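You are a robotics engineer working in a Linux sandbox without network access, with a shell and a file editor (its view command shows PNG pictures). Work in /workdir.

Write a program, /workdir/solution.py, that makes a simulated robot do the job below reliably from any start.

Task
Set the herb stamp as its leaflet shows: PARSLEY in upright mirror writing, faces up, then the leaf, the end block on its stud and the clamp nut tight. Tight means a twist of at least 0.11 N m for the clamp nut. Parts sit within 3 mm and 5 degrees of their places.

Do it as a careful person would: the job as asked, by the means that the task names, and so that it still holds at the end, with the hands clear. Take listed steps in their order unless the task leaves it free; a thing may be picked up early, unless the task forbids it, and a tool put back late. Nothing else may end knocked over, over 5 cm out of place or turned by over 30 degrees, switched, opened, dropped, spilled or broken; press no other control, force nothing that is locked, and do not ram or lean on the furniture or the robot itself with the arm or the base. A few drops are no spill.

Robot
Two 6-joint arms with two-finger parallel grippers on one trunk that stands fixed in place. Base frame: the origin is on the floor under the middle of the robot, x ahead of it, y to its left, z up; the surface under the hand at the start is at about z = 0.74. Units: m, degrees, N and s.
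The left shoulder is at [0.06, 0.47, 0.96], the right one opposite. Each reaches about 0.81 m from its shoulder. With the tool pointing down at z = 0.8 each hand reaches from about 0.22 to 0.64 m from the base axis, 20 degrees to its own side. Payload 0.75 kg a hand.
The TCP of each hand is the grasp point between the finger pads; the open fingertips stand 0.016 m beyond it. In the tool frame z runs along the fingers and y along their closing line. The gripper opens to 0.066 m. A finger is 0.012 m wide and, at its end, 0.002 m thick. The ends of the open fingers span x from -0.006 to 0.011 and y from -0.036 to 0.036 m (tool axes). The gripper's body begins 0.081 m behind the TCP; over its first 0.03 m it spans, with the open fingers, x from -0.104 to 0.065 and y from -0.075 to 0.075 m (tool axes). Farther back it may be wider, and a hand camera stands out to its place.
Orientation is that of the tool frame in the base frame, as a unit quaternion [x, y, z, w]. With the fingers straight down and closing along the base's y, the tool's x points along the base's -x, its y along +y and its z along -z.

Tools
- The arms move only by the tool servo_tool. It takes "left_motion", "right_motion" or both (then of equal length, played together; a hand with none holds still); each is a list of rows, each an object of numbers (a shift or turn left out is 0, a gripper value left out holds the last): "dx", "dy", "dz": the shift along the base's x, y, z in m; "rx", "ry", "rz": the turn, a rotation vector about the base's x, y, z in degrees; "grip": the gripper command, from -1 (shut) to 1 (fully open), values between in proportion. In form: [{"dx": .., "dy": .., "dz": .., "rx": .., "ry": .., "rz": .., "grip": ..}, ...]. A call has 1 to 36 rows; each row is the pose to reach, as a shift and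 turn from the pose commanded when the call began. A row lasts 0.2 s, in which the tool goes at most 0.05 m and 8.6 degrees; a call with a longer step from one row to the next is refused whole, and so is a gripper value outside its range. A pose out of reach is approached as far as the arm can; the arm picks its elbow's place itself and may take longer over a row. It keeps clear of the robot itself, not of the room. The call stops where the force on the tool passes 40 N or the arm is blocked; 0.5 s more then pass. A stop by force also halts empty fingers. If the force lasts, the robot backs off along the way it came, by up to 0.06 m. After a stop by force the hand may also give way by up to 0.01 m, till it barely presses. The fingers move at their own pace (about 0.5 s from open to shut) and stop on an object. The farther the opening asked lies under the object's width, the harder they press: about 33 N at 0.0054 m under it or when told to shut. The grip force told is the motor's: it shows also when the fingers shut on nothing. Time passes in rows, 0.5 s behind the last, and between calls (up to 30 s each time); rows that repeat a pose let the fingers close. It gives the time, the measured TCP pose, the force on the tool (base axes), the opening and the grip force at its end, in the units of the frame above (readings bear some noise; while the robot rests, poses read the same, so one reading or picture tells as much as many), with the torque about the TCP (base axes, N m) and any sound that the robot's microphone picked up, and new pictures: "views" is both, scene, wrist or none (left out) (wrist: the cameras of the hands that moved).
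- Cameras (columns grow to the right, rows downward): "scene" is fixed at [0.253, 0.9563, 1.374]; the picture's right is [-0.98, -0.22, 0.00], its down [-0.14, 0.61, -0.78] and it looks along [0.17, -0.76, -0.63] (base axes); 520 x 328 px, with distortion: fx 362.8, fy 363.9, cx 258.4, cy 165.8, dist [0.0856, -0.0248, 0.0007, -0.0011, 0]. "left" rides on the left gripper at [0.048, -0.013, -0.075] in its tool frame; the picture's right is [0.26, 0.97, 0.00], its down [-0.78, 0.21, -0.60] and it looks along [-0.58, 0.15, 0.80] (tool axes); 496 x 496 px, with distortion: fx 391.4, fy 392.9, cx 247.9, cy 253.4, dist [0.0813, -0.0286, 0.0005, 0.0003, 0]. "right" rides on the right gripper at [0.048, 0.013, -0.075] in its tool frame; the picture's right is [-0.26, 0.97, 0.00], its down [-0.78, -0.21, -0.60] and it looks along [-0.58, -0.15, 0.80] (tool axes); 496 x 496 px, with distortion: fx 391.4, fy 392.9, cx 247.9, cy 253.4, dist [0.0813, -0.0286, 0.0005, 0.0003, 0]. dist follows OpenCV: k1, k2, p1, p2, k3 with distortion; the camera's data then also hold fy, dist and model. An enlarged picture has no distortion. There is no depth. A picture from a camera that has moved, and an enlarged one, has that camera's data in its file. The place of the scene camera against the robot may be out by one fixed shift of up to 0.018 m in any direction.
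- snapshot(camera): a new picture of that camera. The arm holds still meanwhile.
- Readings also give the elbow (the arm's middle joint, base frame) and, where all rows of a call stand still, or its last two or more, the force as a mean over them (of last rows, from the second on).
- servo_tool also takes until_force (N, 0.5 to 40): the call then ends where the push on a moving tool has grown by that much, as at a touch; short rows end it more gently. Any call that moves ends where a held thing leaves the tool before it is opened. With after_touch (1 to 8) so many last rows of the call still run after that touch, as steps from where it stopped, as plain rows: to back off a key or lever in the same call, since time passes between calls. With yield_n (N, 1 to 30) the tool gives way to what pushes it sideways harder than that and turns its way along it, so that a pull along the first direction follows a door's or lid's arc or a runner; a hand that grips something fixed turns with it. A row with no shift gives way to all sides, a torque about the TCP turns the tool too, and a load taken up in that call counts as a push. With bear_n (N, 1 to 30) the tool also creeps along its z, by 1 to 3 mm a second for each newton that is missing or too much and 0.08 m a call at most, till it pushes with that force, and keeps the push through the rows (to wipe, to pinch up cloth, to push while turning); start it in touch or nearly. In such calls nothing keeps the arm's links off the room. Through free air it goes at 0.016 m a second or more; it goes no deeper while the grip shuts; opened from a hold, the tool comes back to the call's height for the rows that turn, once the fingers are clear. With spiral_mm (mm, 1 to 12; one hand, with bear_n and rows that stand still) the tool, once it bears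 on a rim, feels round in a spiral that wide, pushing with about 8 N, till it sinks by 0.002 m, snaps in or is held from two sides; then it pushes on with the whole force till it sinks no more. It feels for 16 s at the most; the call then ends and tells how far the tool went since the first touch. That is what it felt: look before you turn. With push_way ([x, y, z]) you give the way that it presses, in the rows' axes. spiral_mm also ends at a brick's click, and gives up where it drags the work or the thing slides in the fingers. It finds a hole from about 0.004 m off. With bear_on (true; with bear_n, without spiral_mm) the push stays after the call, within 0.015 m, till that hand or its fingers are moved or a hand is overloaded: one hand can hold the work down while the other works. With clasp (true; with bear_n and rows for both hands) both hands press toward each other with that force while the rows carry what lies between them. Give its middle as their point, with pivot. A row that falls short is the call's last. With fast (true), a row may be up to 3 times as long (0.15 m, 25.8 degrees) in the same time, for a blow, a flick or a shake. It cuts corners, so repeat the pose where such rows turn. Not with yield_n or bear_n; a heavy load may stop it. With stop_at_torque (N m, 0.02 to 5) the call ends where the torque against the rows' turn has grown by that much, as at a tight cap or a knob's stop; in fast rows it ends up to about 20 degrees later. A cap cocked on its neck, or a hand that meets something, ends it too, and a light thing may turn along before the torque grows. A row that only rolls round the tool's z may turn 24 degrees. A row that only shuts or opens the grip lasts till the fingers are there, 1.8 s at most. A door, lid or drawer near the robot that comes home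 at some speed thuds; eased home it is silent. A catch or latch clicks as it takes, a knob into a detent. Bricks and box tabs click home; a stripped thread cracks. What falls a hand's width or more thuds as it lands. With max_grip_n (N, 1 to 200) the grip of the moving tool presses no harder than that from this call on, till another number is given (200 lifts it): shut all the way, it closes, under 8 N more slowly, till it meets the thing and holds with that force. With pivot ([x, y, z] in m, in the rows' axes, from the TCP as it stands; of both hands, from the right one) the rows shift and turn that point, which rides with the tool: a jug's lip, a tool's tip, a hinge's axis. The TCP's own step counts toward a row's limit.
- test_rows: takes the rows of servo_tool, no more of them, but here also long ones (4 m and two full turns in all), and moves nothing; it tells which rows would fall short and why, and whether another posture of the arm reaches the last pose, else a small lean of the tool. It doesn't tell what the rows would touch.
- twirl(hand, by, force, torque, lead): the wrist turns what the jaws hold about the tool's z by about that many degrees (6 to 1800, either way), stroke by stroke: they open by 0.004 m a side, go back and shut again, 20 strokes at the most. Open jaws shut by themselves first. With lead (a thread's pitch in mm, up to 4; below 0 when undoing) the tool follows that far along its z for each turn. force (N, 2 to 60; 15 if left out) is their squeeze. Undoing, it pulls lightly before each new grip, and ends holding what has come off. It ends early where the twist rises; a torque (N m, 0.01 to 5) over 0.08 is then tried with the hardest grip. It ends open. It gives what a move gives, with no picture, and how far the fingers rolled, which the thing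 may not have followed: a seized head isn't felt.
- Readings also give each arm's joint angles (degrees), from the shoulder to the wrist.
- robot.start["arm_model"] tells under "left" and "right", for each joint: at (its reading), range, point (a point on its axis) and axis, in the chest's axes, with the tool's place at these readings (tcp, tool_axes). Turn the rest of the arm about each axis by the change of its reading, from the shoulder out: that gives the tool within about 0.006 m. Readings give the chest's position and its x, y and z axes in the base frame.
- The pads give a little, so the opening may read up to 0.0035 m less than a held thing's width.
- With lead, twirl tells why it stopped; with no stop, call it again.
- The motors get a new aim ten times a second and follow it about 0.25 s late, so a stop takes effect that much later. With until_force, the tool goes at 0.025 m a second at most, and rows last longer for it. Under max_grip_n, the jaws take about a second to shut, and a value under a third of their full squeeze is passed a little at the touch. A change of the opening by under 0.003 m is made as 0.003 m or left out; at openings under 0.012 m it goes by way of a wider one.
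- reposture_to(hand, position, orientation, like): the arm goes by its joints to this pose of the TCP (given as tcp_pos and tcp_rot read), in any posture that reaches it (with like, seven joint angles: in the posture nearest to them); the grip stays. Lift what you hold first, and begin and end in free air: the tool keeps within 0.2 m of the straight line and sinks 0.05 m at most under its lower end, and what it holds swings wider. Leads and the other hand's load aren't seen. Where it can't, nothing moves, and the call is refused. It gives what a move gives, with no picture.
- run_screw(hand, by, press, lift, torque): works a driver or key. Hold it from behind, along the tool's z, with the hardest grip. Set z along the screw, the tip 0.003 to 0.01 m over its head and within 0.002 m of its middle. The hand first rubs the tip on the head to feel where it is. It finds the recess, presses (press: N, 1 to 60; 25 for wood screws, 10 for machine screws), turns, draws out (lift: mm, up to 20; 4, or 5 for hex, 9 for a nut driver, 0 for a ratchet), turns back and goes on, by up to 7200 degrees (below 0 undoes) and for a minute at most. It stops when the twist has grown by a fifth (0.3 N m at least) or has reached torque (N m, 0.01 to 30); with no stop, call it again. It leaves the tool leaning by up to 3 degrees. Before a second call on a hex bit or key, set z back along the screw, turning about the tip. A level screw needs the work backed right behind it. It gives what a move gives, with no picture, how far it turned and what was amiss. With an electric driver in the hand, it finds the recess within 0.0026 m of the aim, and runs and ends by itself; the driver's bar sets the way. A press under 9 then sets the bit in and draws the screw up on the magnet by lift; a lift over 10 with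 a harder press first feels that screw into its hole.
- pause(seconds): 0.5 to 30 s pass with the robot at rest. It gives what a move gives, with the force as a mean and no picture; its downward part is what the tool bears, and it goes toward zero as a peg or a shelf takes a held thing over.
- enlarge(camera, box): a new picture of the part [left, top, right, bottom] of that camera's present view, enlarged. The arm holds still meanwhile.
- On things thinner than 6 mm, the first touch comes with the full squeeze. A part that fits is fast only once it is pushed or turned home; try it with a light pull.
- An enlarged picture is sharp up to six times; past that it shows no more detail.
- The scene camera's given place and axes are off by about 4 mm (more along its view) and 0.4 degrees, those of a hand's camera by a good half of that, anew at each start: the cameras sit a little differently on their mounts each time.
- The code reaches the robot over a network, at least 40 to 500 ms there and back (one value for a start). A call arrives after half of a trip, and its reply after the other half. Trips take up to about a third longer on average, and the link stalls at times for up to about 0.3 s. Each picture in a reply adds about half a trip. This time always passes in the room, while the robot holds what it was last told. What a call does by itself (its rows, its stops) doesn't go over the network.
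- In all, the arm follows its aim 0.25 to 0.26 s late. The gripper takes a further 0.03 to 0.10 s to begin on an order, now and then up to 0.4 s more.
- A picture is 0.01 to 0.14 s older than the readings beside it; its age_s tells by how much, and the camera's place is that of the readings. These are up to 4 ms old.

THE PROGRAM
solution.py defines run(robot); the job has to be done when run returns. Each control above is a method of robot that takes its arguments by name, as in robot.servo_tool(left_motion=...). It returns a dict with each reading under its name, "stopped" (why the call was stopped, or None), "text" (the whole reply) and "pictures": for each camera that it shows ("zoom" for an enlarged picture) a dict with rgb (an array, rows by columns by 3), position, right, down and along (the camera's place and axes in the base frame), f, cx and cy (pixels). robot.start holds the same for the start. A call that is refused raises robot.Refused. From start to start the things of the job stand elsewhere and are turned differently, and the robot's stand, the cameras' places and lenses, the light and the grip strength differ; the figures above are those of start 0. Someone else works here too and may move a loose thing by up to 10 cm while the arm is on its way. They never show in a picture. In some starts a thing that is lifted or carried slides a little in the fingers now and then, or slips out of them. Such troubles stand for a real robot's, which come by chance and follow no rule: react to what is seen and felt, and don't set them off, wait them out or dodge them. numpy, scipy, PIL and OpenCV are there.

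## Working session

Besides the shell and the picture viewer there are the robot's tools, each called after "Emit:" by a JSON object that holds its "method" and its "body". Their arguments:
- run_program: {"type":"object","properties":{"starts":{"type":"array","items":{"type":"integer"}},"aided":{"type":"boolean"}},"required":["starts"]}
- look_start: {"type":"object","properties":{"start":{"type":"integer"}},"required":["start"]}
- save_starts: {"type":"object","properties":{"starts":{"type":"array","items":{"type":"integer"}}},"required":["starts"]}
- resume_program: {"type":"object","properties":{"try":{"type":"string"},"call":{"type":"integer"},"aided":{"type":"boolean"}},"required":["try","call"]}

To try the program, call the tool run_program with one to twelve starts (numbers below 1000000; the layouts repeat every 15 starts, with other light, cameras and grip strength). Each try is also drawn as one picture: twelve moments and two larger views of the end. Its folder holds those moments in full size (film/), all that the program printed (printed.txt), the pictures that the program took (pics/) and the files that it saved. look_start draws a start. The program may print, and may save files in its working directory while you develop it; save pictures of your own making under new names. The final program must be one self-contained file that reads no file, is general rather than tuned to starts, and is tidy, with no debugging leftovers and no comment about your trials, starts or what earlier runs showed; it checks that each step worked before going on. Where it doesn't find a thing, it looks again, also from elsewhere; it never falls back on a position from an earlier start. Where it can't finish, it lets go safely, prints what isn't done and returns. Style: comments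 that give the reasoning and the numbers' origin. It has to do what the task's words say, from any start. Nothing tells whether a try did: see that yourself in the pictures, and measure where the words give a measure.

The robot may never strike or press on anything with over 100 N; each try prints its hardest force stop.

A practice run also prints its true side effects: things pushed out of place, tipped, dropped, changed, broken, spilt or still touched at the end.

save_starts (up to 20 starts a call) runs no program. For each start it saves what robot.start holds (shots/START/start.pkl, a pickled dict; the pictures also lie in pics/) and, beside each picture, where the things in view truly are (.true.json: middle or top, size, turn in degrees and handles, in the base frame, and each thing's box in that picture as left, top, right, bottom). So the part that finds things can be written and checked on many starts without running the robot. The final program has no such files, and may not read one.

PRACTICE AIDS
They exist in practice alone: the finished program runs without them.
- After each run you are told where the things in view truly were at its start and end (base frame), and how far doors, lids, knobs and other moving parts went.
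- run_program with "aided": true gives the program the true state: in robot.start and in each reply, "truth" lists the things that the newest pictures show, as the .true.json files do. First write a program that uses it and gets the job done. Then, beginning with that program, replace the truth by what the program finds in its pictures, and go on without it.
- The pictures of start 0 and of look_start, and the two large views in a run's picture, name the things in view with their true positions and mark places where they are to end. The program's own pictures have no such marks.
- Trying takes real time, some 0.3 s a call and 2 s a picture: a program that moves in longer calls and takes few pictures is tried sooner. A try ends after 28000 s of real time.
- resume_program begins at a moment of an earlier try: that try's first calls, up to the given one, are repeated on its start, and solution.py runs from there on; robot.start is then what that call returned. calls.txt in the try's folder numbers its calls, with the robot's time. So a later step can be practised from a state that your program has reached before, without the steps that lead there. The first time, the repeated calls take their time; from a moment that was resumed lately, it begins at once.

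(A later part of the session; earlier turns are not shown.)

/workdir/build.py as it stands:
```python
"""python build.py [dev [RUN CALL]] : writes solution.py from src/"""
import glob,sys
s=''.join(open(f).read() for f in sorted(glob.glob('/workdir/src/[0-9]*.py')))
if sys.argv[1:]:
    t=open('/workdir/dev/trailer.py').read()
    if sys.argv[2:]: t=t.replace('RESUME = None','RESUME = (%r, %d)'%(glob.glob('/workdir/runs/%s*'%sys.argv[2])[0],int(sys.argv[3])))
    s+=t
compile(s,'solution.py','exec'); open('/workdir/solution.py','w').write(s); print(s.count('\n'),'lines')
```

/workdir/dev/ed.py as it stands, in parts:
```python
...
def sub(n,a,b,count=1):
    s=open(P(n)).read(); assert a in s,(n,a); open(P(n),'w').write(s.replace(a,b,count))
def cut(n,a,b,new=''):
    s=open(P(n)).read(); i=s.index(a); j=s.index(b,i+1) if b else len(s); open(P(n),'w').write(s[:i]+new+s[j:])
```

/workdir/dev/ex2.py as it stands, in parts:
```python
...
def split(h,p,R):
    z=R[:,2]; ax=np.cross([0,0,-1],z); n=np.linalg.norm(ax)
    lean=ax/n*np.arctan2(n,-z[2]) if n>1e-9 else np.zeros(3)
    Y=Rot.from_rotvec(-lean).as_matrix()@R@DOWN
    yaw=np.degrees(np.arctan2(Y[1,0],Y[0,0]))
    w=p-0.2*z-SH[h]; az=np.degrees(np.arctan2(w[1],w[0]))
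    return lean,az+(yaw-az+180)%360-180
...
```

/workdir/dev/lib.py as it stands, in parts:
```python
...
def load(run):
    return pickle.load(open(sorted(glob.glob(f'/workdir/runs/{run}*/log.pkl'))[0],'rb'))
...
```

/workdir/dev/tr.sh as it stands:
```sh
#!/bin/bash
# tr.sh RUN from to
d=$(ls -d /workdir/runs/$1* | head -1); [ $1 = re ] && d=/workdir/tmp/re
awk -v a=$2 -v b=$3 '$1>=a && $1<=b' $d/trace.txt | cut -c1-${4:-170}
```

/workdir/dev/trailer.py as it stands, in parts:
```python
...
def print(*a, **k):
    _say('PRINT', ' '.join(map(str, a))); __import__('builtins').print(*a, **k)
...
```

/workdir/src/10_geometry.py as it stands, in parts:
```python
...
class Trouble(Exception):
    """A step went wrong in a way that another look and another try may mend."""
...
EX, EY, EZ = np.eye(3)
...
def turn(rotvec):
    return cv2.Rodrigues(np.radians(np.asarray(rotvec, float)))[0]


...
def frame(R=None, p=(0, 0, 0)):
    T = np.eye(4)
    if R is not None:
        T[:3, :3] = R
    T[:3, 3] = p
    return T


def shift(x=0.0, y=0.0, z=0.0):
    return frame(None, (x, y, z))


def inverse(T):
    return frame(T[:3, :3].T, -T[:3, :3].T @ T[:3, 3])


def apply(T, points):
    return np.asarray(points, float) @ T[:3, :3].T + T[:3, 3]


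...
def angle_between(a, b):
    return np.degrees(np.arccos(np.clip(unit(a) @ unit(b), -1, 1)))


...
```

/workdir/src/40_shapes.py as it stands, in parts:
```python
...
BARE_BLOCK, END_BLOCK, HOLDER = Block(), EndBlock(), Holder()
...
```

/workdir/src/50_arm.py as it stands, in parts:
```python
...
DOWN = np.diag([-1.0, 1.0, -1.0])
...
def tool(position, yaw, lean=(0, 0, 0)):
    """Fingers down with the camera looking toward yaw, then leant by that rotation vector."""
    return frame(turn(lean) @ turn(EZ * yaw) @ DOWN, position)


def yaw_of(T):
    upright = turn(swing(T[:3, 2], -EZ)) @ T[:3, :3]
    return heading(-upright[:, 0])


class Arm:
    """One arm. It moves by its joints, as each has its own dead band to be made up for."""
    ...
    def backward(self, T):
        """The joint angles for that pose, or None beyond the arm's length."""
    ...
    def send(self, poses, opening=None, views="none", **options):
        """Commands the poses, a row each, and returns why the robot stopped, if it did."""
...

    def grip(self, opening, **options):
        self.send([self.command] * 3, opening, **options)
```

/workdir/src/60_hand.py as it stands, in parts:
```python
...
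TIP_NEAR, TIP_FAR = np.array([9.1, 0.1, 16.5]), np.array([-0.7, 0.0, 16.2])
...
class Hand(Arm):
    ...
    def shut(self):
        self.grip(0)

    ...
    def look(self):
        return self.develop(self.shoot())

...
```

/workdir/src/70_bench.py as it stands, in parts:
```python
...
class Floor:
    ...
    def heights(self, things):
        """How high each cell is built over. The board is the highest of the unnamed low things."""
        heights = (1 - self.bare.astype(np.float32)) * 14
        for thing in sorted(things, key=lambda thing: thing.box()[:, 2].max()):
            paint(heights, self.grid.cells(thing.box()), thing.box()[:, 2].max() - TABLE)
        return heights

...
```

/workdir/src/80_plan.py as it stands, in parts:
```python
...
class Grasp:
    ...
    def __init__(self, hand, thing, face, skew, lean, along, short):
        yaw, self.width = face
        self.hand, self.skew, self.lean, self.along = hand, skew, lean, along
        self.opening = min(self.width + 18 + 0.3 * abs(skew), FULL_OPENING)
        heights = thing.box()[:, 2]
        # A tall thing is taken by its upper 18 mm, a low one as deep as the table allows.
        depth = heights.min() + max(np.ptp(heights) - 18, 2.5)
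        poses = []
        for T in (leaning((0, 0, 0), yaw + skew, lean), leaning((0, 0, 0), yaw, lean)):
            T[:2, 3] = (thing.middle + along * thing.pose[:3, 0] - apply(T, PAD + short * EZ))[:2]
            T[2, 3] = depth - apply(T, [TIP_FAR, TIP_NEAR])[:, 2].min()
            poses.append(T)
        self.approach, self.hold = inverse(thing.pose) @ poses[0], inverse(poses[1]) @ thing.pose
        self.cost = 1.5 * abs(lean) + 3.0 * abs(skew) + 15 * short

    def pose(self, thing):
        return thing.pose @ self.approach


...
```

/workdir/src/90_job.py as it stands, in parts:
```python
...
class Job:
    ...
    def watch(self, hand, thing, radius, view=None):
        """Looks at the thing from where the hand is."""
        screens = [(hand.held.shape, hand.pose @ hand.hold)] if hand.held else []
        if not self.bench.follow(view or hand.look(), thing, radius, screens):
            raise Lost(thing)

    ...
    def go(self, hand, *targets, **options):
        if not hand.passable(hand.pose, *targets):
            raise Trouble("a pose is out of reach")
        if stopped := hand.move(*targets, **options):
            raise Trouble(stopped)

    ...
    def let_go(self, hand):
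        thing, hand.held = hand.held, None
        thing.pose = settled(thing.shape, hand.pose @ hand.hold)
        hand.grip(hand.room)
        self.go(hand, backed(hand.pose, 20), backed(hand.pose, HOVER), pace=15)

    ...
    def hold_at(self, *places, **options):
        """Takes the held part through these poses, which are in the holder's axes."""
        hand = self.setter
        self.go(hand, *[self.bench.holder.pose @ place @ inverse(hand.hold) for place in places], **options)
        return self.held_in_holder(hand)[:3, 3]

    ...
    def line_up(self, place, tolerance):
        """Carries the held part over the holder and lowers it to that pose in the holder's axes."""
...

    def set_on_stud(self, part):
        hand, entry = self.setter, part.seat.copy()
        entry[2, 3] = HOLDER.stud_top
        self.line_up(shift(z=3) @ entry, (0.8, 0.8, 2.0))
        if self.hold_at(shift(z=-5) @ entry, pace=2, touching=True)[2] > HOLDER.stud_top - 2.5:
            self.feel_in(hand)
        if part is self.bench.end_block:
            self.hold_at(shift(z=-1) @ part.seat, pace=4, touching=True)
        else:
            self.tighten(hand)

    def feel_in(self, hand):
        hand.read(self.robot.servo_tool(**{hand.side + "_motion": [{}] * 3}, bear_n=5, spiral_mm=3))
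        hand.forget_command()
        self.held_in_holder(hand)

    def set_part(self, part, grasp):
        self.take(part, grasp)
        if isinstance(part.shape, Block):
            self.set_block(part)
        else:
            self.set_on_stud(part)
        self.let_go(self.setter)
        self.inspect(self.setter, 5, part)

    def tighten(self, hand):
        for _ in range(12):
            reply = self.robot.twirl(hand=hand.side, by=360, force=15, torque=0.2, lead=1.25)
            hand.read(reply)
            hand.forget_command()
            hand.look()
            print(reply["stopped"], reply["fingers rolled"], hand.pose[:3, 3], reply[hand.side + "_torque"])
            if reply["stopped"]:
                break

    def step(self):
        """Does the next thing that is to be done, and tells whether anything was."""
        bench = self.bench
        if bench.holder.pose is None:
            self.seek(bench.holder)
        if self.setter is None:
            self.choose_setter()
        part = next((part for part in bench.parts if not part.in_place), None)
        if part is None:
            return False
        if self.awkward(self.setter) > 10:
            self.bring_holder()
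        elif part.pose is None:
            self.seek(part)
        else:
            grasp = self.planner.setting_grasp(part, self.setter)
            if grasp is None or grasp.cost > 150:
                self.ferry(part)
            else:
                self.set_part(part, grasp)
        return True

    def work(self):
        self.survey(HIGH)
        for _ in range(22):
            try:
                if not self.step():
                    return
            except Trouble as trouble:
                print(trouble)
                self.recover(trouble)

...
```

View /workdir/tmp/m.png

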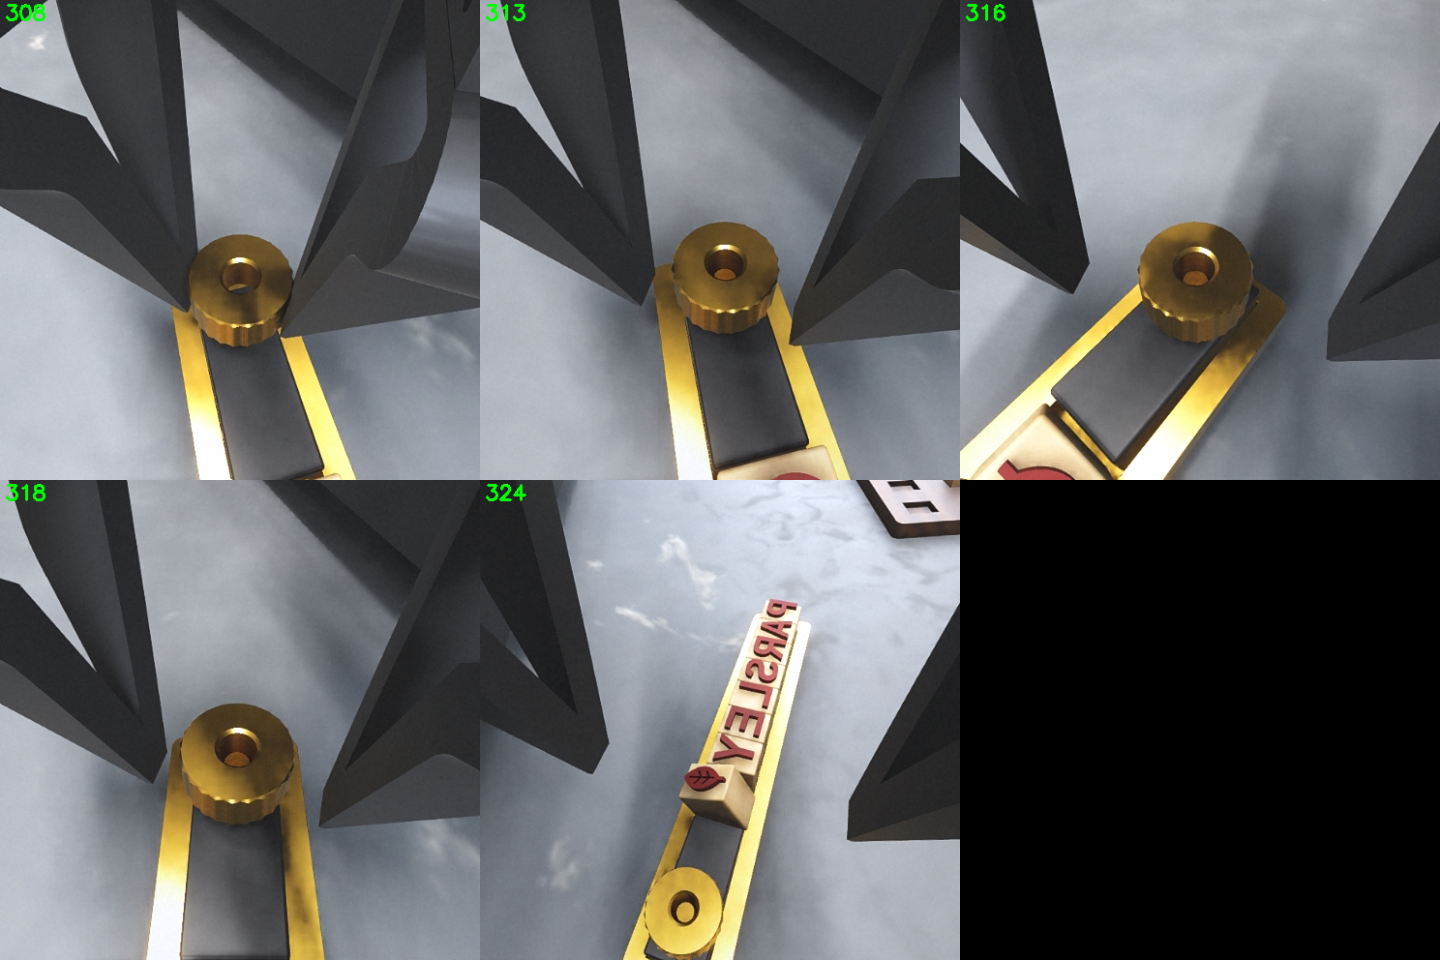

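```bash
cd /workdir && python - <<'E'
import pickle
L=pickle.load(open('runs/019_start8/log.pkl','rb'))
for i in (266,267,269,271):
    n,k,r=L[i]
    print(i,n,{a:b for a,b in k.items() if 'motion' not in a})
    print(r['text'][:1100])
    print([(t['name'],t['centre'],t['yaw'],t['tilt']) for t in L[i+1][2].get('truth',[]) if 'nut' in t['name'] or 'leaf' in t['name']])
E
grep -n twirl runs/012*/calls.txt | head -20
```

```text
266 servo_tool {'bear_n': 5, 'spiral_mm': 3}
time_s: 742.2
left_tcp_pos: [0.2812, -0.0245, 0.7913]
left_tcp_rot: [0.942, 0.334, -0.021, -0.006]
left_wrist_force: [-0.1, 1.5, 0.6]
left_mean force: [-1.1, 2.59, 6.13]
left_torque: [-0.15, -0.08, 0.02]
left_gripper_width: 0.0242
left_grasp_force: 33.1
left_joint angles: [65.1, 50.0, 0.0, 62.9, 2.4, 68.1, -76.8]
left_elbow: [0.1731, 0.2273, 1.1071]
right_tcp_pos: [0.2625, -0.5999, 0.9841]
right_tcp_rot: [-0.003, 1.0, -0.011, 0.017]
right_wrist_force: [0.7, -0.3, -1.4]
right_mean force: [0.0, 0.01, 0.0]
right_torque: [0.04, 0.01, -0.01]
right_gripper_width: 0.0398
right_grasp_force: 0.1
right_joint angles: [-32.6, -22.0, 0.0, 126.8, -0.1, 72.9, -33.0]
right_elbow: [0.0119, -0.4388, 1.26]
left joints allow a turn about the tool's z of: [90.0, -250.0]
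the left tool went since the first touch: [-0.0002, 0.0037, -0.0037]
chest position: [-0.0, 0.0001, 0.96]
chest axes: [[1.0, 0.0, 0.0], [0.0, 1.0, 0.0], [0.0, 0.0, 1.0]]
stopped in row 3 (left hand): it sank and bears again, or is held from two sides; the commanded pose is now the measured one
[('leaf block', [0.293, 0.02, 0.763], 70.0, 0), ('clamp nut', [0.277, -0.025, 0.777], 57.0, 0), ('thumb nut', [0.444, -0.22, 0.747], -90.0, 0), ('thumb nut', [0.514, -0.21, 0.747], -90.0, 0)]
267 twirl {'hand': 'left', 'by': 360, 'force': 15, 'torque': 0.2, 'lead': 1.25}
time_s: 770.6
left_tcp_pos: [0.2808, -0.0211, 0.7875]
left_tcp_rot: [0.939, 0.343, -0.023, -0.008]
left_wrist_force: [-1.1, 2.2, 0.5]
left_mean force: [-1.62, 2.31, -0.84]
left_torque: [-0.01, -0.02, 0.02]
left_gripper_width: 0.0386
left_grasp_force: 0.1
left_joint angles: [64.9, 49.9, 0.0, 63.8, 2.7, 67.5, -76.1]
left_elbow: [0.1739, 0.228, 1.108]
right_tcp_pos: [0.2625, -0.5999, 0.9842]
right_tcp_rot: [-0.003, 1.0, -0.011, 0.017]
right_wrist_force: [-0.1, 0.0, -0.2]
right_mean force: [-0.2, -0.29, 0.02]
right_torque: [0.04, -0.05, 0.02]
right_gripper_width: 0.0398
right_grasp_force: 0.1
right_joint angles: [-32.6, -22.0, 0.0, 126.8, -0.1, 72.9, -33.0]
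right_elbow: [0.0119, -0.4388, 1.26]
chest position: [-0.0, 0.0001, 0.96]
chest axes: [[1.0, 0.0, 0.0], [0.0, 1.0, 0.0], [0.0, 0.0, 1.0]]
fingers rolled: 360.0
strokes: 3
[('leaf block', [0.293, 0.02, 0.763], 70.0, 0), ('clamp nut', [0.277, -0.025, 0.777], 57.0, 0), ('thumb nut', [0.444, -0.22, 0.747], -90.0, 0), ('thumb nut', [0.514, -0.21, 0.747], -90.0, 0)]
269 twirl {'hand': 'left', 'by': 360, 'force': 15, 'torque': 0.2, 'lead': 1.25}
time_s: 833.1
left_tcp_pos: [0.2762, -0.0244, 0.7824]
left_tcp_rot: [0.695, 0.718, -0.018, -0.02]
left_wrist_force: [-1.2, 2.4, -0.1]
left_mean force: [-1.32, 2.03, 0.55]
left_torque: [-0.01, 0.02, 0.01]
left_gripper_width: 0.0658
left_grasp_force: 0.1
left_joint angles: [65.3, 50.7, 0.0, 63.2, 3.0, 67.5, -23.9]
left_elbow: [0.173, 0.2249, 1.1041]
right_tcp_pos: [0.2625, -0.5999, 0.9842]
right_tcp_rot: [-0.003, 1.0, -0.011, 0.017]
right_wrist_force: [0.5, -0.2, -0.5]
right_mean force: [0.03, -0.03, -0.01]
right_torque: [0.0, -0.01, 0.02]
right_gripper_width: 0.0398
right_grasp_force: 0.1
right_joint angles: [-32.6, -22.0, 0.0, 126.8, -0.1, 72.9, -33.0]
right_elbow: [0.0119, -0.4388, 1.26]
chest position: [-0.0, 0.0001, 0.96]
chest axes: [[1.0, 0.0, 0.0], [0.0, 1.0, 0.0], [0.0, 0.0, 1.0]]
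fingers rolled: 137.0
strokes: 3
[('leaf block', [0.289, 0.021, 0.766], 69.0, 25), ('clamp nut', [0.274, -0.025, 0.776], -121.0, 0), ('thumb nut', [0.444, -0.22, 0.747], -90.0, 0), ('thumb nut', [0.514, -0.21, 0.747], -90.0, 0)]
271 twirl {'hand': 'left', 'by': 360, 'force': 15, 'torque': 0.2, 'lead': 1.25}
time_s: 850.0
left_tcp_pos: [0.2746, -0.0238, 0.7819]
left_tcp_rot: [0.902, 0.431, -0.028, -0.016]
left_wrist_force: [-1.0, 2.1, 0.6]
left_mean force: [-0.71, 1.54, 0.01]
left_torque: [0.01, -0.01, 0.02]
left_gripper_width: 0.0434
left_grasp_force: 0.1
left_joint angles: [65.3, 50.8, 0.0, 63.2, 3.4, 67.7, -64.9]
left_elbow: [0.173, 0.2251, 1.103]
right_tcp_pos: [0.2625, -0.5999, 0.9842]
right_tcp_rot: [-0.003, 1.0, -0.011, 0.017]
right_wrist_force: [0.3, 0.0, -0.3]
right_mean force: [0.16, -0.11, -0.14]
right_torque: [-0.04, 0.0, 0.02]
right_gripper_width: 0.0398
right_grasp_force: 0.1
right_joint angles: [-32.6, -22.0, 0.0, 126.8, -0.1, 72.9, -33.0]
right_elbow: [0.0119, -0.4388, 1.26]
chest position: [-0.0, 0.0001, 0.96]
chest axes: [[1.0, 0.0, 0.0], [0.0, 1.0, 0.0], [0.0, 0.0, 1.0]]
fingers rolled: 35.0
strokes: 2
stopped: the twist at the wrist rose to the torque asked for
[('leaf block', [0.289, 0.021, 0.766], 69.0, 25), ('clamp nut', [0.274, -0.025, 0.776], -154.0, 0), ('thumb nut', [0.444, -0.22, 0.747], -90.0, 0), ('thumb nut', [0.514, -0.21, 0.747], -90.0, 0)]
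41:41 188.1 s twirl
43:43 250.6 s twirl
45:45 296.5 s twirl
```

```bash
cd /workdir && bash dev/tr.sh 019 232 254 150 | grep -v "PRINT\|track [A-Y] "; sed -n 230,240p runs/019_start8/calls.txt; cat dev/ed.py; python - <<'E'
import pickle
L=pickle.load(open('runs/019_start8/log.pkl','rb'))
for i,(n,k,r) in enumerate(L):
    if 'spiral_mm' in k: print(i, r['text'].split('\n')[-5:], r['time_s']-L[i-1][2]['time_s'])
E
```

```text
 232    track end block sup 0.82 seen 1.00 d [0.0 -0.6 1.4|0.3 -1.3 0.0] -> [378.7 39.2 742.0|0.3 -1.3 -119.5]
 232    seen end block [378.8  39.3 750. ] y-119.5 true [374  38 748] y-119 t0
 233    move l [378.5 38.9 761.0|y-119.5 l0.0] off [ 2.1  1.7 -2.5] F [ 0.2 -0.1 -0.9] w39.8
 234    track end block sup 0.82 seen 1.00 d [0.2 0.2 0.1|0.2 -1.1 -0.0] -> [378.8 39.0 742.1|0.2 -1.1 -119.5]
 234    seen end block [378.9  39.2 750.1] y-119.5 true [374  38 748] y-119 t0
 235    move l [378.6 38.8 761.1|y-119.5 l0.0] off [ 0.5  1.3 -1.9] F [-0.3  0.4 -0.3] w39.8
 236    track end block sup 0.81 seen 1.00 d [0.1 -0.1 0.0|0.3 -1.2 0.1] -> [378.7 39.2 742.1|0.3 -1.2 -119.4]
 236    seen end block [378.8  39.3 750.1] y-119.4 true [374  38 748] y-119 t0
 237    grip 0 w20.8 f33 [378.6 39.3 759.6|y-119.4 l0.2]
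 237  set_on_stud end block
 237   line_up [-71.0 0.0 38.0|0.0 0.0 0.0] (0.80 0.80 2.00)
 239     move l [287.3 -21.7 809.5|y70.8 l0.0] off [ 0.3 -0.2 -0.6] F [ 0.3 -0.8 -0.6] w20.8
 240     track end block sup 0.78 seen 0.81 d [0.3 -0.1 -0.8|0.2 3.3 0.3] -> [287.8 -21.9 790.7|0.2 3.4 70.9]
 240     hold [0.2 -0.1 -18.3|0.2 3.3 0.3] w20.8 at [287.8 -21.9 790.7|0.2 3.4 70.9] true [284 -21 795] y71 t3
 240     track holder sup 0.90 seen 0.25 d [0.2 0.1 0.7|-0.0 0.1 -0.1] -> [310.5 45.5 742.9|-0.0 0.1 70.8]
 240     seen holder [310.5  45.5 750.9] y70.8 true [307  46 758] y71 t0
 241     move l [286.5 -22.6 799.2|y70.5 l3.3] off [-1.9 -0.2  2.1] F [-1.5  5.4 -0.8] w20.8
 241     rel [-71.8 1.7 40.1|0.0 -0.1 0.2]
 242     track end block sup 0.77 seen 0.76 d [0.1 0.1 -0.1|0.3 0.1 -0.2] -> [285.2 -21.8 783.0|0.4 -0.0 70.8]
 242     hold [0.2 0.0 -18.4|0.5 3.4 0.1] w20.8 at [285.2 -21.8 783.0|0.4 -0.0 70.8] true [281 -21 788] y71 t1
 242     track holder sup 0.96 seen 0.23 d [-0.1 0.1 -0.7|0.0 0.2 -0.0] -> [310.4 45.4 742.3|0.0 0.2 70.7]
 242     seen holder [310.4  45.5 750.3] y70.7 true [307  46 758] y71 t0
 242     rel [-71.8 1.6 40.7|0.4 -0.0 0.0]
 243     move l [286.4 -22.8 798.6|y70.7 l3.5] off [-1.2  0.6 -0.2] F [-1.7  2.   0.1] w20.8
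 243     rel [-70.8 1.4 37.8|0.3 -0.1 0.0]
 243     rel [-70.8 1.4 37.8|0.3 -0.1 0.0]
 244     move l [286.4 -22.8 798.6|y70.7 l3.5] off [0.5 0.1 0.1] F [-1.5  2.2 -0.4] w20.8
 244     rel [-70.7 -0.4 38.1|0.0 -0.0 0.0]
 244     rel [-70.7 -0.4 38.1|0.0 -0.0 0.0]
 245    move l [286.4 -22.8 790.6|y70.7 l3.5] off [ 0.4 -1.   5.3] F [-1.2  4.3  8. ] w20.8
 245    rel [-71.9 -0.8 35.3|-0.2 0.2 0.0]
 245   feel_in left
 246     rel [-67.5 0.4 14.9|-1.2 1.7 -0.2]
 247    move l [286.4 -22.8 767.6|y70.7 l3.5] off [0.7 5.4 8. ] F [-4.   6.4  6.6] w20.8
 247    rel [-65.5 1.3 15.0|0.4 -0.5 0.6]
 247  let_go left
 248    grip 40.00 w39.8 f0 [287.2 -17.3 775.7|y71.2 l3.9]
 249    move l [285.8 -20.8 830.6|y71.2 l3.9] off [4.4 8.1 1.8] F [ 0.8 -2.8  0.8] w39.8
 249  inspect left 5 end block
 250    renewed left [290.5 -12.8 832.5|y72.0 l4.9] 695.30
 251    move l [292.3 -6.5 847.3|y70.7 l0.0] off [ 0.3 -0.9 -0.2] F [ 1.  -0.2  0. ] w65.8
 252    track holder sup 0.91 seen 0.50 d [4.2 1.1 0.1|-0.4 0.1 -0.1] -> [310.8 49.8 742.4|-0.4 0.1 70.7]
 252    seen holder [310.7  49.9 750.4] y70.7 true [307  51 758] y71 t0
 252   track leaf sup 0.86 seen 0.63 d [0.3 -0.3 0.0|-0.7 0.2 -1.0] -> [299.7 17.5 750.4|-0.7 0.2 69.7]
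 252   track end block sup 0.75 seen 0.85 d [0.7 -0.3 -0.0|-1.0 -0.1 -0.1] -> [287.7 -16.6 750.4|-1.0 -0.1 70.6]
 252 set_part clamp nut grasp(left w26 lean0 skew0 along0 cost52)
 252  take clamp nut grasp(left w26 lean0 skew0 along0 cost52)
230 633.4 s servo_tool
231 637.2 s servo_tool
232 638.3 s servo_tool
233 640.4 s servo_tool
234 641.6 s servo_tool
235 643.6 s servo_tool
236 644.8 s servo_tool
237 646.9 s servo_tool
238 652.0 s servo_tool
239 656.6 s servo_tool
240 657.7 s servo_tool
import os; os.chdir('/workdir')
import glob
def P(n): return glob.glob('/workdir/src/%s*.py'%n)[0]
def sub(n,a,b,count=1):
    s=open(P(n)).read(); assert a in s,(n,a); open(P(n),'w').write(s.replace(a,b,count))
def cut(n,a,b,new=''):
    s=open(P(n)).read(); i=s.index(a); j=s.index(b,i+1) if b else len(s); open(P(n),'w').write(s[:i]+new+s[j:])
246 ['right_elbow: [0.0121, -0.4391, 1.2611]', "left joints allow a turn about the tool's z of: [310.0, -40.0]", 'the left tool went since the first touch: [0.0002, 0.0039, 0.0]', 'chest position: [-0.0, -0.0001, 0.96]', 'chest axes: [[1.0, 0.0, 0.0], [0.0, 1.0, 0.0002], [0.0, -0.0002, 1.0]]'] 18.5
266 ["left joints allow a turn about the tool's z of: [90.0, -250.0]", 'the left tool went since the first touch: [-0.0002, 0.0037, -0.0037]', 'chest position: [-0.0, 0.0001, 0.96]', 'chest axes: [[1.0, 0.0, 0.0], [0.0, 1.0, 0.0], [0.0, 0.0, 1.0]]', 'stopped in row 3 (left hand): it sank and bears again, or is held from two sides; the commanded pose is now the measured one'] 7.900000000000091
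```

```bash
cd /workdir
cd dev && python - <<'E'
from ed import *
sub('50','''    def grip(self, opening, **options):''','''    def roll(self, to, sink=0.0, **options):
        """Turns the last joint alone to that angle; the others stay where their friction holds them."""
        angle = to - self.backward(self.command)[5]
        shares = np.linspace(0, 1, int(abs(angle) / 8) + 2)[1:]
        stopped = self.send([self.command @ frame(turn(EZ * angle * share), EZ * sink * share)
                             for share in (*shares, 1, 1)], **options)
        self.aim = self.pose
        return stopped

    def grip(self, opening, **options):''')
cut('90','    def set_on_stud','    def set_part','''    def set_on_stud(self, part):
        """The hole leaves under a millimetre. If the part lands on the stud's top, it is rubbed
        round on it in growing circles, pressed by the arm's springiness, till it sinks."""
        entry = shift(*part.seat[:2, 3], HOLDER.stud_top)
        if part is self.bench.nut:
            self.setter.hold[:3, :3] = DOWN
        self.line_up(shift(z=3) @ entry, (0.8, 0.8, 2.0))
        pressed = shift(z=-4.5) @ entry
        for radius in (0, 1.2, 2.2, 3.2):
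            circle = [shift(*turn(EZ * angle) @ (radius, 0, 0)) @ pressed for angle in range(0, 361, 45) if radius]
            if self.hold_at(*circle, pressed, pace=0.6 if radius else 2, touching=True)[2] < HOLDER.stud_top - 1.8:
                return
        raise Trouble(f"the {part.name} doesn't go on the stud")

    def lower_end_block(self):
        """It is let down till the fingertips meet the rim; the stud guides it the rest of the way."""
        low = shift(z=2.5) @ self.bench.end_block.seat
        for twists in ((), (2, -2)):
            places = [low @ frame(turn(EZ * twist)) for twist in (*twists, 0)]
            if self.hold_at(*places, pace=3, touching=True)[2] < HOLDER.rim - 1:
                return

''')
cut('90','''        else:
            self.set_on_stud(part)
''','''        self.let_go(self.setter)''','''        else:
            self.set_on_stud(part)
            if part is self.bench.end_block:
                self.lower_end_block()
            else:
                self.tighten(self.setter)
''')
cut('90','    def tighten','    def step','''    def tighten(self, hand):
        nut, holder = self.bench.nut, self.bench.holder
        for stroke in range(12):
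            before = hand.joints[5]
            stopped = hand.roll(162, sink=2.0, stop_at_torque=0.15)
            print(stroke, stopped and stopped[:40], round(hand.joints[5] - before), hand.reply[hand.side + "_torque"], hand.force)
            nut.pose = shift(*(hand.pose @ hand.hold)[:3, 3])
            if stopped:
                hand.look()
                for _ in range(3):
                    before = hand.joints[5]
                    stopped = hand.send([hand.command @ frame(turn(EZ * a)) for a in (2, 4, 6, 6, 6)])
                    print("more", round(hand.joints[5] - before, 1), hand.reply[hand.side + "_torque"])
                    hand.look()
                hand.hold = inverse(hand.pose) @ nut.pose
                return
            hand.held = None
            hand.grip(38)
            hand.roll(-162, sink=-2.0)
            for radius in (5, 3, 3):
                self.watch(hand, nut, radius)
                target = tool(nut.pose[:3, 3], yaw_of(hand.pose))
                target[2, 3] = apply(holder.pose, nut.seat[:3, 3])[2] + 5 + TIP_NEAR[2]
                miss = np.abs((inverse(hand.pose) @ target)[:3, 3])
                print(np.round(miss, 1), np.round(nut.pose[:3, 3], 1))
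                if (miss < (1.5, 2.0, 1.8)).all() and angle_between(hand.pose[:3, 2], -EZ) < 1.5:
                    break
                self.go(hand, target)
            hand.shut()
            hand.held, hand.hold = nut, inverse(hand.pose) @ nut.pose

''')
sub('80','''depth = heights.min() + max(np.ptp(heights) - 18, 2.5)''','''depth = heights.min() + max(np.ptp(heights) - 18, 5.0 if thing.shape is END_BLOCK else 2.5)''')
sub('../dev/trailer' and '90','''        for _ in range(22):''','''        for _ in range(40):''')
E
cd .. && bash dev/tr.sh 019 226 231 150 | grep -v "PRINT\|track [A-Y] "; python build.py dev 019 229
```

```text
 227    move r [260.0 -600.0 980.0|y-0.0 l0.0] off [ 0.  -1.6  5.3] F [ 0.8 -0.8  0.2] w39.8
 229    move l [375.4 35.1 814.2|y-120.0 l0.0] off [-3.5  1.2 -9.7] F [ 0.9 -1.1 -0.3] w39.8
 230    track end block sup 0.79 seen 1.00 d [-4.6 1.4 0.4|-0.2 -0.9 0.5] -> [379.2 38.8 740.6|-0.2 -0.9 -119.5]
 230    seen end block [379.3  38.9 748.6] y-119.5 true [374  38 748] y-119 t0
 231    move l [379.0 38.4 759.6|y-119.5 l0.0] off [ 1.3  2.1 -0.2] F [-0.9  1.4  0.1] w39.8
2002 lines
```

```bash
cd /workdir && python build.py dev 019 227 && cat dev/replay.py && OMP_NUM_THREADS=1 python dev/replay.py 019 2>&1 | tail -5; bash dev/tr.sh re 205 229 150 | grep -v "PRINT\|track "
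```

```text
2002 lines
"""python replay.py RUN : runs the present sources against that run's log; trace in /workdir/tmp/re"""
import glob,sys,pickle
exec(compile(''.join(open(f).read() for f in sorted(glob.glob('/workdir/src/[0-9]*.py')))+open('/workdir/dev/trailer.py').read(),'/workdir/solution.py','exec'))
run(None,pickle.load(open(glob.glob('/workdir/runs/%s*'%sys.argv[1])[0]+'/log.pkl','rb')),'/workdir/tmp/re')
    assert n == name, (n, name)
           ^^^^^^^^^
AssertionError: ('servo_tool', 'reposture_to')

calls 216 sim 589 real 45 cpu 45
 205    move l [298.1 7.6 783.4|y70.5 l6.2] off [-0.1 -1.1  0.2] F [-0.1  1.7  4.2] w20.8
 205    rel [-42.6 1.5 14.7|6.0 0.1 -0.1]
 206    move l [297.2 8.0 777.6|y70.6 l0.8] off [ 0.1 -0.7 -0.6] F [ 1.6 -4.4 -1.1] w20.8
 206    rel [-42.2 -0.5 7.9|-0.3 0.1 0.0]
 207    move l [300.7 17.9 777.6|y70.6 l0.8] off [-0.7 -2.5  0.6] F [ 2.  -5.3 -1.7] w20.8
 207    rel [-33.6 -0.3 9.1|-0.3 0.2 -0.2]
 207  let_go left
 208    grip 40.00 w39.8 f0 [299.8 15.4 778.2|y70.4 l0.6]
 209    move l [299.5 15.0 833.2|y70.4 l0.6] off [-0.2 -0.5 -0. ] F [ 0.7 -1.4 -0.6] w39.8
 209  inspect left 5 leaf
 210    move l [292.1 -5.9 847.1|y70.6 l0.0] off [-1.   0.6  0.3] F [-0.7  1.9  0.2] w65.8
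 211    seen holder [310.6  45.3 750.2] y70.8 true [307  46 758] y71 t0
 211 ferry end block
 211  take end block grasp(right w22 lean10 skew0 along0 cost15)
 213    move l [260.0 600.0 980.0|y-0.0 l0.0] off [0.8 1.1 6.6] F [-1.4 -0.2  0.4] w65.8
 215    move r [494.9 -87.2 819.6|y65.0 l10.0] off [ -1.4  -2.3 -12.3] F [0.  0.5 0.9] w40.0ls: cannot access '/workdir/runs/re*': No such file or directory
```

```bash
cd /workdir && python build.py dev 019 211
```

```text
2002 lines
```

Emit:
{"method": "resume_program", "body": {"try": "019_start8", "call": 211, "aided": true}}

```text
start 8: the program ran to its end; ended at 1036 s after 150 calls; force stops 0; side effects: none; picture: runs/020_start8/film.png
truly, at the start (base frame, m): stamp holder middle [0.327, -0.011, 0.758], turned 83.0 degrees; letter e block middle [0.471, 0.503, 0.755], turned 5.0 degrees; letter s block middle [0.47, 0.116, 0.755], turned -27.0 degrees; letter a block middle [0.532, 0.475, 0.755], turned -34.0 degrees; letter p block middle [0.56, 0.181, 0.755], turned -139.0 degrees; leaf block middle [0.712, 0.416, 0.755], turned 39.0 degrees; letter y block middle [0.506, 0.198, 0.755], turned 45.0 degrees; letter r block middle [0.309, 0.264, 0.755], turned -154.0 degrees; letter l block middle [0.38, 0.167, 0.755], turned 44.0 degrees; end block middle [0.495, -0.078, 0.748], turned -115.0 degrees; clamp nut middle [0.437, 0.023, 0.746], turned -15.0 degrees; thumb nut middle [0.444, -0.22, 0.747], turned -90.0 degrees; letter t block middle [0.539, 0.329, 0.763], turned -90.0 degrees; letter f block middle [0.487, 0.413, 0.763], turned -90.0 degrees; letter board middle [0.539, 0.35, 0.746], turned -90.0 degrees; letter v block middle [0.591, 0.287, 0.763], turned -90.0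 degrees
truly, at the end (base frame, m): stamp holder middle [0.306, 0.044, 0.758], turned 70.0 degrees; letter e block middle [0.306, 0.044, 0.763], turned 70.0 degrees; letter s block middle [0.317, 0.076, 0.763], turned 70.0 degrees; letter a block middle [0.329, 0.108, 0.763], turned 70.0 degrees; letter p block middle [0.334, 0.124, 0.763], turned 70.0 degrees; leaf block middle [0.295, 0.012, 0.763], turned 70.0 degrees; letter y block middle [0.301, 0.028, 0.763], turned 70.0 degrees; letter r block middle [0.323, 0.092, 0.763], turned 70.0 degrees; letter l block middle [0.312, 0.06, 0.763], turned 70.0 degrees; end block middle [0.283, -0.022, 0.756], turned 70.0 degrees; clamp nut middle [0.278, -0.034, 0.77], turned 163.0 degrees; clover die middle [0.459, -0.59, 0.747], turned -90.0 degrees; ribbon die middle [0.449, -0.51, 0.747], turned -90.0 degrees; square die middle [0.464, -0.67, 0.747], turned -90.0 degrees; piston middle [0.541, -0.555, 0.753], turned -90.0 degrees; letter f block middle [0.487, 0.413, 0.763], turned -90.0 degrees
P [-1.1 -0.1  0.1] -0.1 0.72; 
P [-0.5  0.4 -0.1] -0.0 0.84; A [-0.8 -0.1 -0. ] -1.1 0.68; 
P [-0.6 -0.  -0. ] 3.1 0.75; A [-0.4 -0.5  0.1] -1.2 0.7; R [-0.6 -0.4 -0. ] -0.8 0.77; 
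P [-0.7  0.4 -0.1] 0.5 0.78; A [-0.7 -0.4  0.1] -1.1 0.69; R [-0.4  0.4 -0.1] 0.8 0.79; S [-0.3 -0.3 -0.1] -1.8 0.76; 
P [-0.5  0.4 -0.1] 0.3 0.81; A [-0.4  0.4 -0.1] 0.7 0.71; R [-0.1  0.4 -0.1] 0.1 0.79; S [ 0.   0.3 -0.1] 0.1 0.87; L [-0.   0.2  0. ] 0.7 0.73; 
P [-0.2  0.4 -0.1] 0.5 0.81; A [-0.   0.5 -0.1] 0.1 0.74; R [-0.  -0.2  0.1] -3.1 0.76; S [-0.  -0.2 -0. ] -3.5 0.8; L [ 0.4  0.2 -0.1] 0.4 0.9; E [ 0.3 -0.4  0.1] -0.1 0.85; 
P [-0.5  0.4 -0.1] 0.6 0.81; A [-0.4 -0.2  0. ] 2.3 0.65; R [-0.1  0.4 -0.1] 0.4 0.83; S [-0.1 -0.2 -0. ] -3.2 0.8; L [ 0.3  0.3 -0. ] 0.1 0.89; E [ 0.3  0.3 -0. ] -0.1 0.92; Y [ 0.  -0.4  0.1] -0.9 0.79; 
P [-0.2  0.4 -0.1] -0.0 0.83; A [-0.   0.5 -0.1] 0.1 0.73; R [ 0.1  0.4 -0.1] 0.2 0.84; S [ 0.2  0.4 -0.1] 0.2 0.89; L [ 0.5  0.4 -0. ] 0.2 0.92; E [ 0.4  0.4 -0. ] -0.3 0.92; Y [ 0.5  0.4 -0.1] 0.1 0.9; leaf [-0.1 -0.4  0.3] 0.2 0.8; 
P [-0.8 -0.1  0. ] 2.8 0.67; A [-0.6  0.5 -0.1] 0.1 0.67; R [-0.3  0.4 -0.1] 0.9 0.72; S [-0.1  0.4 -0.1] -0.0 0.84; L [ 0.   0.4 -0.1] 0.3 0.86; E [ 0.   0.4 -0.1] -0.1 0.93; Y [ 0.1  0.3 -0.1] 0.0 0.89; leaf [-0.4 -0.4  0.2] 0.3 0.82; end block [ 0.3 -0.1  0.3] -0.6 0.63; 
0 None 296 [-0.09, 0.12, 0.05] [-0.2  1.3  4.9]
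[0.9 2.8 3.3] [284.7 -33.9 773.8]
[2.3 0.9 2.5] [284.9 -34.  773.9]
[0.9 0.1 1.9] [284.9 -34.  774.1]
1 None 322 [0.06, 0.11, 0.07] [ 1.1 -1.6  1.7]
[0.4 1.7 0.7] [283.9 -34.4 772.7]
2 None 323 [-0.17, 0.06, 0.07] [-1.4  2.4  0.2]
[0.2 1.6 1.1] [284.2 -34.5 771.6]
3 None 323 [-0.16, 0.01, 0.07] [-2.2  2.3  1. ]
[0.5 1.4 1.2] [283.3 -34.5 770.6]
4 None 324 [-0.1, -0.02, 0.03] [-1.1  2.  -0.5]
[0.7 0.9 1.1] [284.2 -34.9 769.5]
5 None 323 [0.0, -0.09, 0.05] [-1.6  2.3  0.1]
[0.6 1.4 0.2] [283.9 -34.7 768.3]
6 None 323 [-0.03, -0.09, 0.08] [-2.   1.4  0. ]
[0.6 2.  0.5] [282.5 -34.1 766.9]
7 stopped in row 4 (left hand): the torque 20 [-0.03, 0.05, -0.24] [-0.7  0.   1. ]
more 5.1 [-0.04, -0.04, 0.12]
more 6.2 [-0.11, -0.05, 0.05]
more 6.1 [-0.12, -0.1, 0.2]
P [-0.7  0.3 -0.1] 0.2 0.67; A [-0.6 -0.2  0. ] 1.2 0.66; R [-0.4 -0.1  0. ] -2.1 0.74; S [-0.1  0.4 -0.1] 0.6 0.82; L [ 0.2  0.1 -0. ] 0.3 0.8; E [ 0.2  0.3 -0.2] 0.4 0.85; Y [ 0.3 -0.5 -0. ] -0.1 0.9; leaf [ 0.1 -0.4 -0.1] -0.7 0.83; end block [ 0.7 -0.3  0.1] -0.1 0.89; clamp nut [ 0.6  0.1 -0.2] -0.0 0.9; 
calls 362 sim 1035 real 211 cpu 42
```

```bash
cd /workdir && python - <<'E'
import pickle
L=pickle.load(open('runs/020_start8/log.pkl','rb'))
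for i in range(338,358):
    n,k,r=L[i]
    T={t['name']:t for t in r.get('truth',[])}
    rows=k.get('left_motion',[])
    print(i,n,len(rows),'%.1f'%(rows[-1]['rz'] if rows else 0),r['left_joint angles'][6],r['left_torque'],r['left_gripper_width'],r['left_grasp_force'],[(T[x]['centre'],T[x]['yaw']) for x in ('clamp nut','end block') if x in T],(r['stopped'] or '')[:300])
print(T['clamp nut']); print(L[346][2]['text'][-600:])
E
bash dev/tr.sh 020 228 275 150 | grep -v "PRINT\|track \|seen"
```

```text
338 servo_tool 20 -158.0 -153.8 [-0.09, -0.04, 0.08] 0.0243 33.0 [([0.279, -0.034, 0.771], -166.0), ([0.283, -0.022, 0.756], 70.0)] 
339 servo_tool 3 -7.9 -161.5 [-0.03, -0.09, 0.08] 0.0243 32.5 [([0.278, -0.034, 0.77], -174.0), ([0.283, -0.022, 0.756], 70.0)] 
340 servo_tool 3 0.0 -161.8 [-0.02, 0.05, 0.06] 0.0382 0.1 [([0.278, -0.034, 0.77], -174.0), ([0.283, -0.022, 0.756], 70.0)] 
341 servo_tool 20 158.0 -4.3 [0.03, 0.03, -0.03] 0.0382 0.1 [([0.278, -0.034, 0.77], -174.0), ([0.283, -0.022, 0.756], 70.0)] 
342 servo_tool 20 158.0 153.9 [-0.01, 0.03, -0.01] 0.0382 0.0 [([0.278, -0.034, 0.77], -174.0), ([0.283, -0.022, 0.756], 70.0)] 
343 servo_tool 3 7.9 161.5 [0.0, 0.0, -0.04] 0.0382 0.2 [([0.278, -0.034, 0.77], -174.0), ([0.283, -0.022, 0.756], 70.0)] 
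344 servo_tool 1 0.0 161.5 [0.01, -0.01, -0.06] 0.0382 0.0 [([0.278, -0.034, 0.77], -174.0), ([0.283, -0.022, 0.756], 70.0)] 
345 servo_tool 3 0.0 161.7 [-0.02, -0.04, -0.01] 0.025 32.6 [([0.279, -0.034, 0.77], -174.0), ([0.284, -0.022, 0.756], 71.0)] 
346 servo_tool 20 -158.0 141.5 [-0.03, 0.05, -0.24] 0.025 32.8 [([0.279, -0.034, 0.77], 164.0), ([0.284, -0.022, 0.756], 71.0)] stopped in row 4 (left hand): the torque grew by the amount asked; the commanded pose is now the measured one
347 servo_tool 1 0.0 141.7 [0.0, 0.06, -0.14] 0.0248 32.9 [([0.279, -0.034, 0.77], 164.0), ([0.284, -0.022, 0.756], 71.0)] 
348 servo_tool 5 -6.0 136.6 [-0.04, -0.04, 0.12] 0.025 32.8 [([0.279, -0.034, 0.77], 163.0), ([0.284, -0.022, 0.756], 71.0)] 
349 servo_tool 1 0.0 136.6 [-0.07, -0.01, 0.13] 0.025 32.9 [([0.279, -0.034, 0.77], 163.0), ([0.284, -0.022, 0.756], 71.0)] 
350 servo_tool 5 -6.0 130.4 [-0.11, -0.05, 0.05] 0.0246 33.2 [([0.279, -0.034, 0.77], 163.0), ([0.284, -0.022, 0.756], 71.0)] 
351 servo_tool 1 0.0 130.4 [-0.13, -0.07, 0.05] 0.0246 32.9 [([0.279, -0.034, 0.77], 163.0), ([0.284, -0.022, 0.756], 71.0)] 
352 servo_tool 5 -6.0 124.3 [-0.12, -0.1, 0.2] 0.0242 33.0 [([0.278, -0.034, 0.77], 163.0), ([0.283, -0.022, 0.756], 70.0)] 
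353 servo_tool 1 0.0 124.2 [-0.12, -0.07, 0.16] 0.0242 33.4 [([0.278, -0.034, 0.77], 163.0), ([0.283, -0.022, 0.756], 70.0)] 
354 servo_tool 3 0.0 123.8 [0.01, 0.07, 0.03] 0.0442 0.0 [([0.278, -0.034, 0.77], 163.0), ([0.283, -0.022, 0.756], 70.0)] 
355 servo_tool 12 0.3 124.0 [-0.01, 0.01, -0.02] 0.0442 0.1 [([0.278, -0.034, 0.77], 163.0), ([0.283, -0.022, 0.756], 70.0)] 
356 reposture_to 0 0.0 124.0 [0.01, 0.04, -0.02] 0.0442 0.2 [([0.278, -0.034, 0.77], 163.0), ([0.283, -0.022, 0.756], 70.0)] 
357 servo_tool 7 9.5 131.5 [-0.02, -0.03, -0.03] 0.0659 0.1 [([0.278, -0.034, 0.77], 163.0), ([0.283, -0.022, 0.756], 70.0)] 
{'name': 'clamp nut', 'centre': [0.278, -0.034, 0.77], 'size': [0.026, 0.026, 0.012], 'yaw': 163.0, 'tilt': 0, 'foot_top_z': [0.764, 0.777]}
, 0.221, 1.098]
right_tcp_pos: [0.2624, -0.6002, 0.9852]
right_tcp_rot: [-0.002, 1.0, -0.01, 0.015]
right_wrist_force: [-0.4, -0.2, -0.3]
right_torque: [0.04, -0.02, 0.01]
right_gripper_width: 0.0398
right_grasp_force: 0.1
right_joint angles: [-32.7, -21.9, 0.0, 126.6, -0.1, 73.3, -33.0]
right_elbow: [0.012, -0.4389, 1.2609]
left joints allow a turn about the tool's z of: [310.0, -30.0]
chest position: [-0.0, 0.0001, 0.96]
chest axes: [[1.0, 0.0, 0.0], [0.0, 1.0, 0.0], [0.0, 0.0, 1.0]]
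stopped in row 4 (left hand): the torque grew by the amount asked; the commanded pose is now the measured one
 228     grip 40.00 w39.8 f0 [375.6 33.5 760.1|y60.1 l10.0]
 229     move r [371.0 25.1 814.3|y60.1 l10.0] off [-0.6 -0.  -4.2] F [0.5 1.5 0.1] w39.8
 230 set_part end block grasp(left w22 lean0 skew0 along0 cost0)
 230  take end block grasp(left w22 lean0 skew0 along0 cost0)
 232    move r [260.0 -600.0 980.0|y-0.0 l0.0] off [-0.1 -0.3  6.5] F [-0.3  0.   1.1] w39.8
 234    move l [375.6 34.5 816.6|y-120.0 l0.0] off [ -3.6   1.8 -10.1] F [-0.7  0.4 -1. ] w39.8
 236    move l [379.1 38.0 761.8|y-119.4 l0.0] off [2.2 0.7 0.3] F [-1.4  1.1  0.9] w39.8
 238    move l [378.9 38.2 763.8|y-119.4 l0.0] off [ 1.2 -1.2 -1.6] F [ 2.5 -2.5 -0.9] w39.8
 240    grip 0 w20.8 f33 [379.9 38.2 762.3|y-119.6 l0.2]
 240  set_on_stud end block
 240   line_up [-71.0 0.0 38.0|0.0 0.0 0.0] (0.80 0.80 2.00)
 242     move l [287.3 -21.7 812.3|y70.8 l0.0] off [-0.6  0.9 -0.6] F [ 0.5 -0.2 -0.4] w20.8
 243     hold [-1.4 -0.0 -21.6|0.3 3.3 0.1] w20.8 at [286.3 -22.3 790.2|0.5 3.3 70.9] true [282 -22 795] y71 t2
 244     move l [287.2 -21.3 802.2|y70.6 l3.3] off [-0.2  0.1 -0.1] F [ 0.3  0.6 -0.3] w20.8
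 244     rel [-71.0 0.3 37.9|0.2 0.0 0.1]
 245     hold [-1.7 -0.2 -21.3|0.5 3.9 0.7] w20.8 at [287.2 -22.1 780.9|0.2 0.7 71.4] true [283 -21 786] y71 t1
 245     rel [-71.4 -0.2 38.0|0.2 0.7 0.6]
 246    move l [287.0 -21.3 794.7|y70.1 l3.9] off [ 2.1 -2.5  5.5] F [-3.3  5.4  3.5] w20.8
 246    rel [-72.8 -3.0 36.0|-0.5 0.4 -0.1]
 248    move l [287.0 -21.3 794.7|y70.1 l3.9] off [ 2.  -2.5  5.5] F [-1.3  4.2  4.1] w20.8
 248    rel [-72.9 -2.9 36.0|-0.6 0.4 0.2]
 250    move l [287.0 -21.3 794.7|y70.1 l3.9] off [ 1.2 -2.1  5.4] F [-2.   5.1  4.2] w20.8
 250    rel [-72.7 -2.1 35.9|-0.8 0.3 0.2]
 253    move l [287.0 -21.3 794.7|y70.1 l3.9] off [-0.4  0.4 -0.8] F [-1.3  4.2 -0.1] w20.8
 253    rel [-70.7 0.4 29.7|-0.3 -0.0 -0.0]
 253  lower_end_block
 254    move l [287.0 -21.3 774.7|y70.1 l3.9] off [0.1 0.4 1. ] F [-1.   1.   5.8] w20.8
 254    rel [-70.5 -0.1 11.5|-0.2 -0.2 0.2]
 254  let_go left
 255    grip 40.00 w39.8 f0 [287.4 -20.8 775.8|y70.3 l4.2]
 256    move l [285.5 -24.3 830.7|y70.3 l4.2] off [ 0.7 -0.9 -2.9] F [ 1.6 -4.6 -1.5] w39.8
 256  inspect left 5 end block
 257    move l [292.5 -6.5 847.9|y70.7 l0.0] off [-1.2  0.6  1. ] F [-1.3  1.9 -0.7] w65.8
 258 set_part clamp nut grasp(left w26 lean0 skew0 along0 cost52)
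 258  take clamp nut grasp(left w26 lean0 skew0 along0 cost52)
 261    move l [442.7 22.4 813.6|y150.0 l0.0] off [ 0.6  1.1 -2.2] F [ 1.7 -0.7  0.5] w43.8
 263    move l [441.8 22.8 760.6|y150.0 l0.0] off [-0.7  0.4  0.2] F [-0.7  0.4 -0.6] w43.8
 265    grip 0 w24.3 f33 [441.3 23.0 762.8|y150.0 l0.4]
 265  set_on_stud clamp nut
 265   line_up [-83.0 0.0 38.0|0.0 0.0 0.0] (0.80 0.80 2.00)
 268     move l [283.7 -31.6 812.5|y70.7 l0.0] off [-0.8 -1.2  0.2] F [ 2.  -2.3 -1.5] w24.3
 269     hold [-1.6 0.1 -18.8|0.1 0.8 -0.0] w24.3 at [282.3 -34.2 794.0|-0.0 1.1 71.0] true [278 -34 797] y-94 t1
 270     move l [283.6 -31.7 799.3|y70.8 l0.8] off [ 0.8 -0.1  1.6] F [ 0.6 -0.5 -1.5] w24.3
 270     rel [-82.8 -0.8 39.6|0.1 0.0 0.0]
 271     hold [-1.5 0.1 -18.8|0.1 0.8 -0.0] w24.3 at [284.0 -33.3 782.0|0.0 0.1 70.8] true [280 -33 785] y-94 t1
 271     rel [-83.1 -0.9 39.4|0.0 0.1 0.1]
 272     move l [283.7 -31.7 799.5|y70.8 l0.8] off [-0.1  1.5 -1.6] F [-0.4  0.4 -1.5] w24.3
 272     rel [-81.6 0.7 36.4|0.2 -0.1 0.1]
 272     rel [-81.6 0.7 36.4|0.2 -0.1 0.1]
 273     move l [283.7 -31.7 799.5|y70.8 l0.8] off [ 0.   0.4 -1.2] F [ 0.9 -0.3 -0.8] w24.3
 273     rel [-82.6 0.1 36.8|-0.0 0.0 0.0]
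 273     rel [-82.6 0.1 36.8|-0.0 0.0 0.0]
 274    move l [283.7 -31.7 792.0|y70.8 l0.8] off [ 0.5 -0.5  3.8] F [-1.   0.2  3.7] w24.3
 274    rel [-83.3 -0.7 34.3|-0.3 0.2 -0.0]
```

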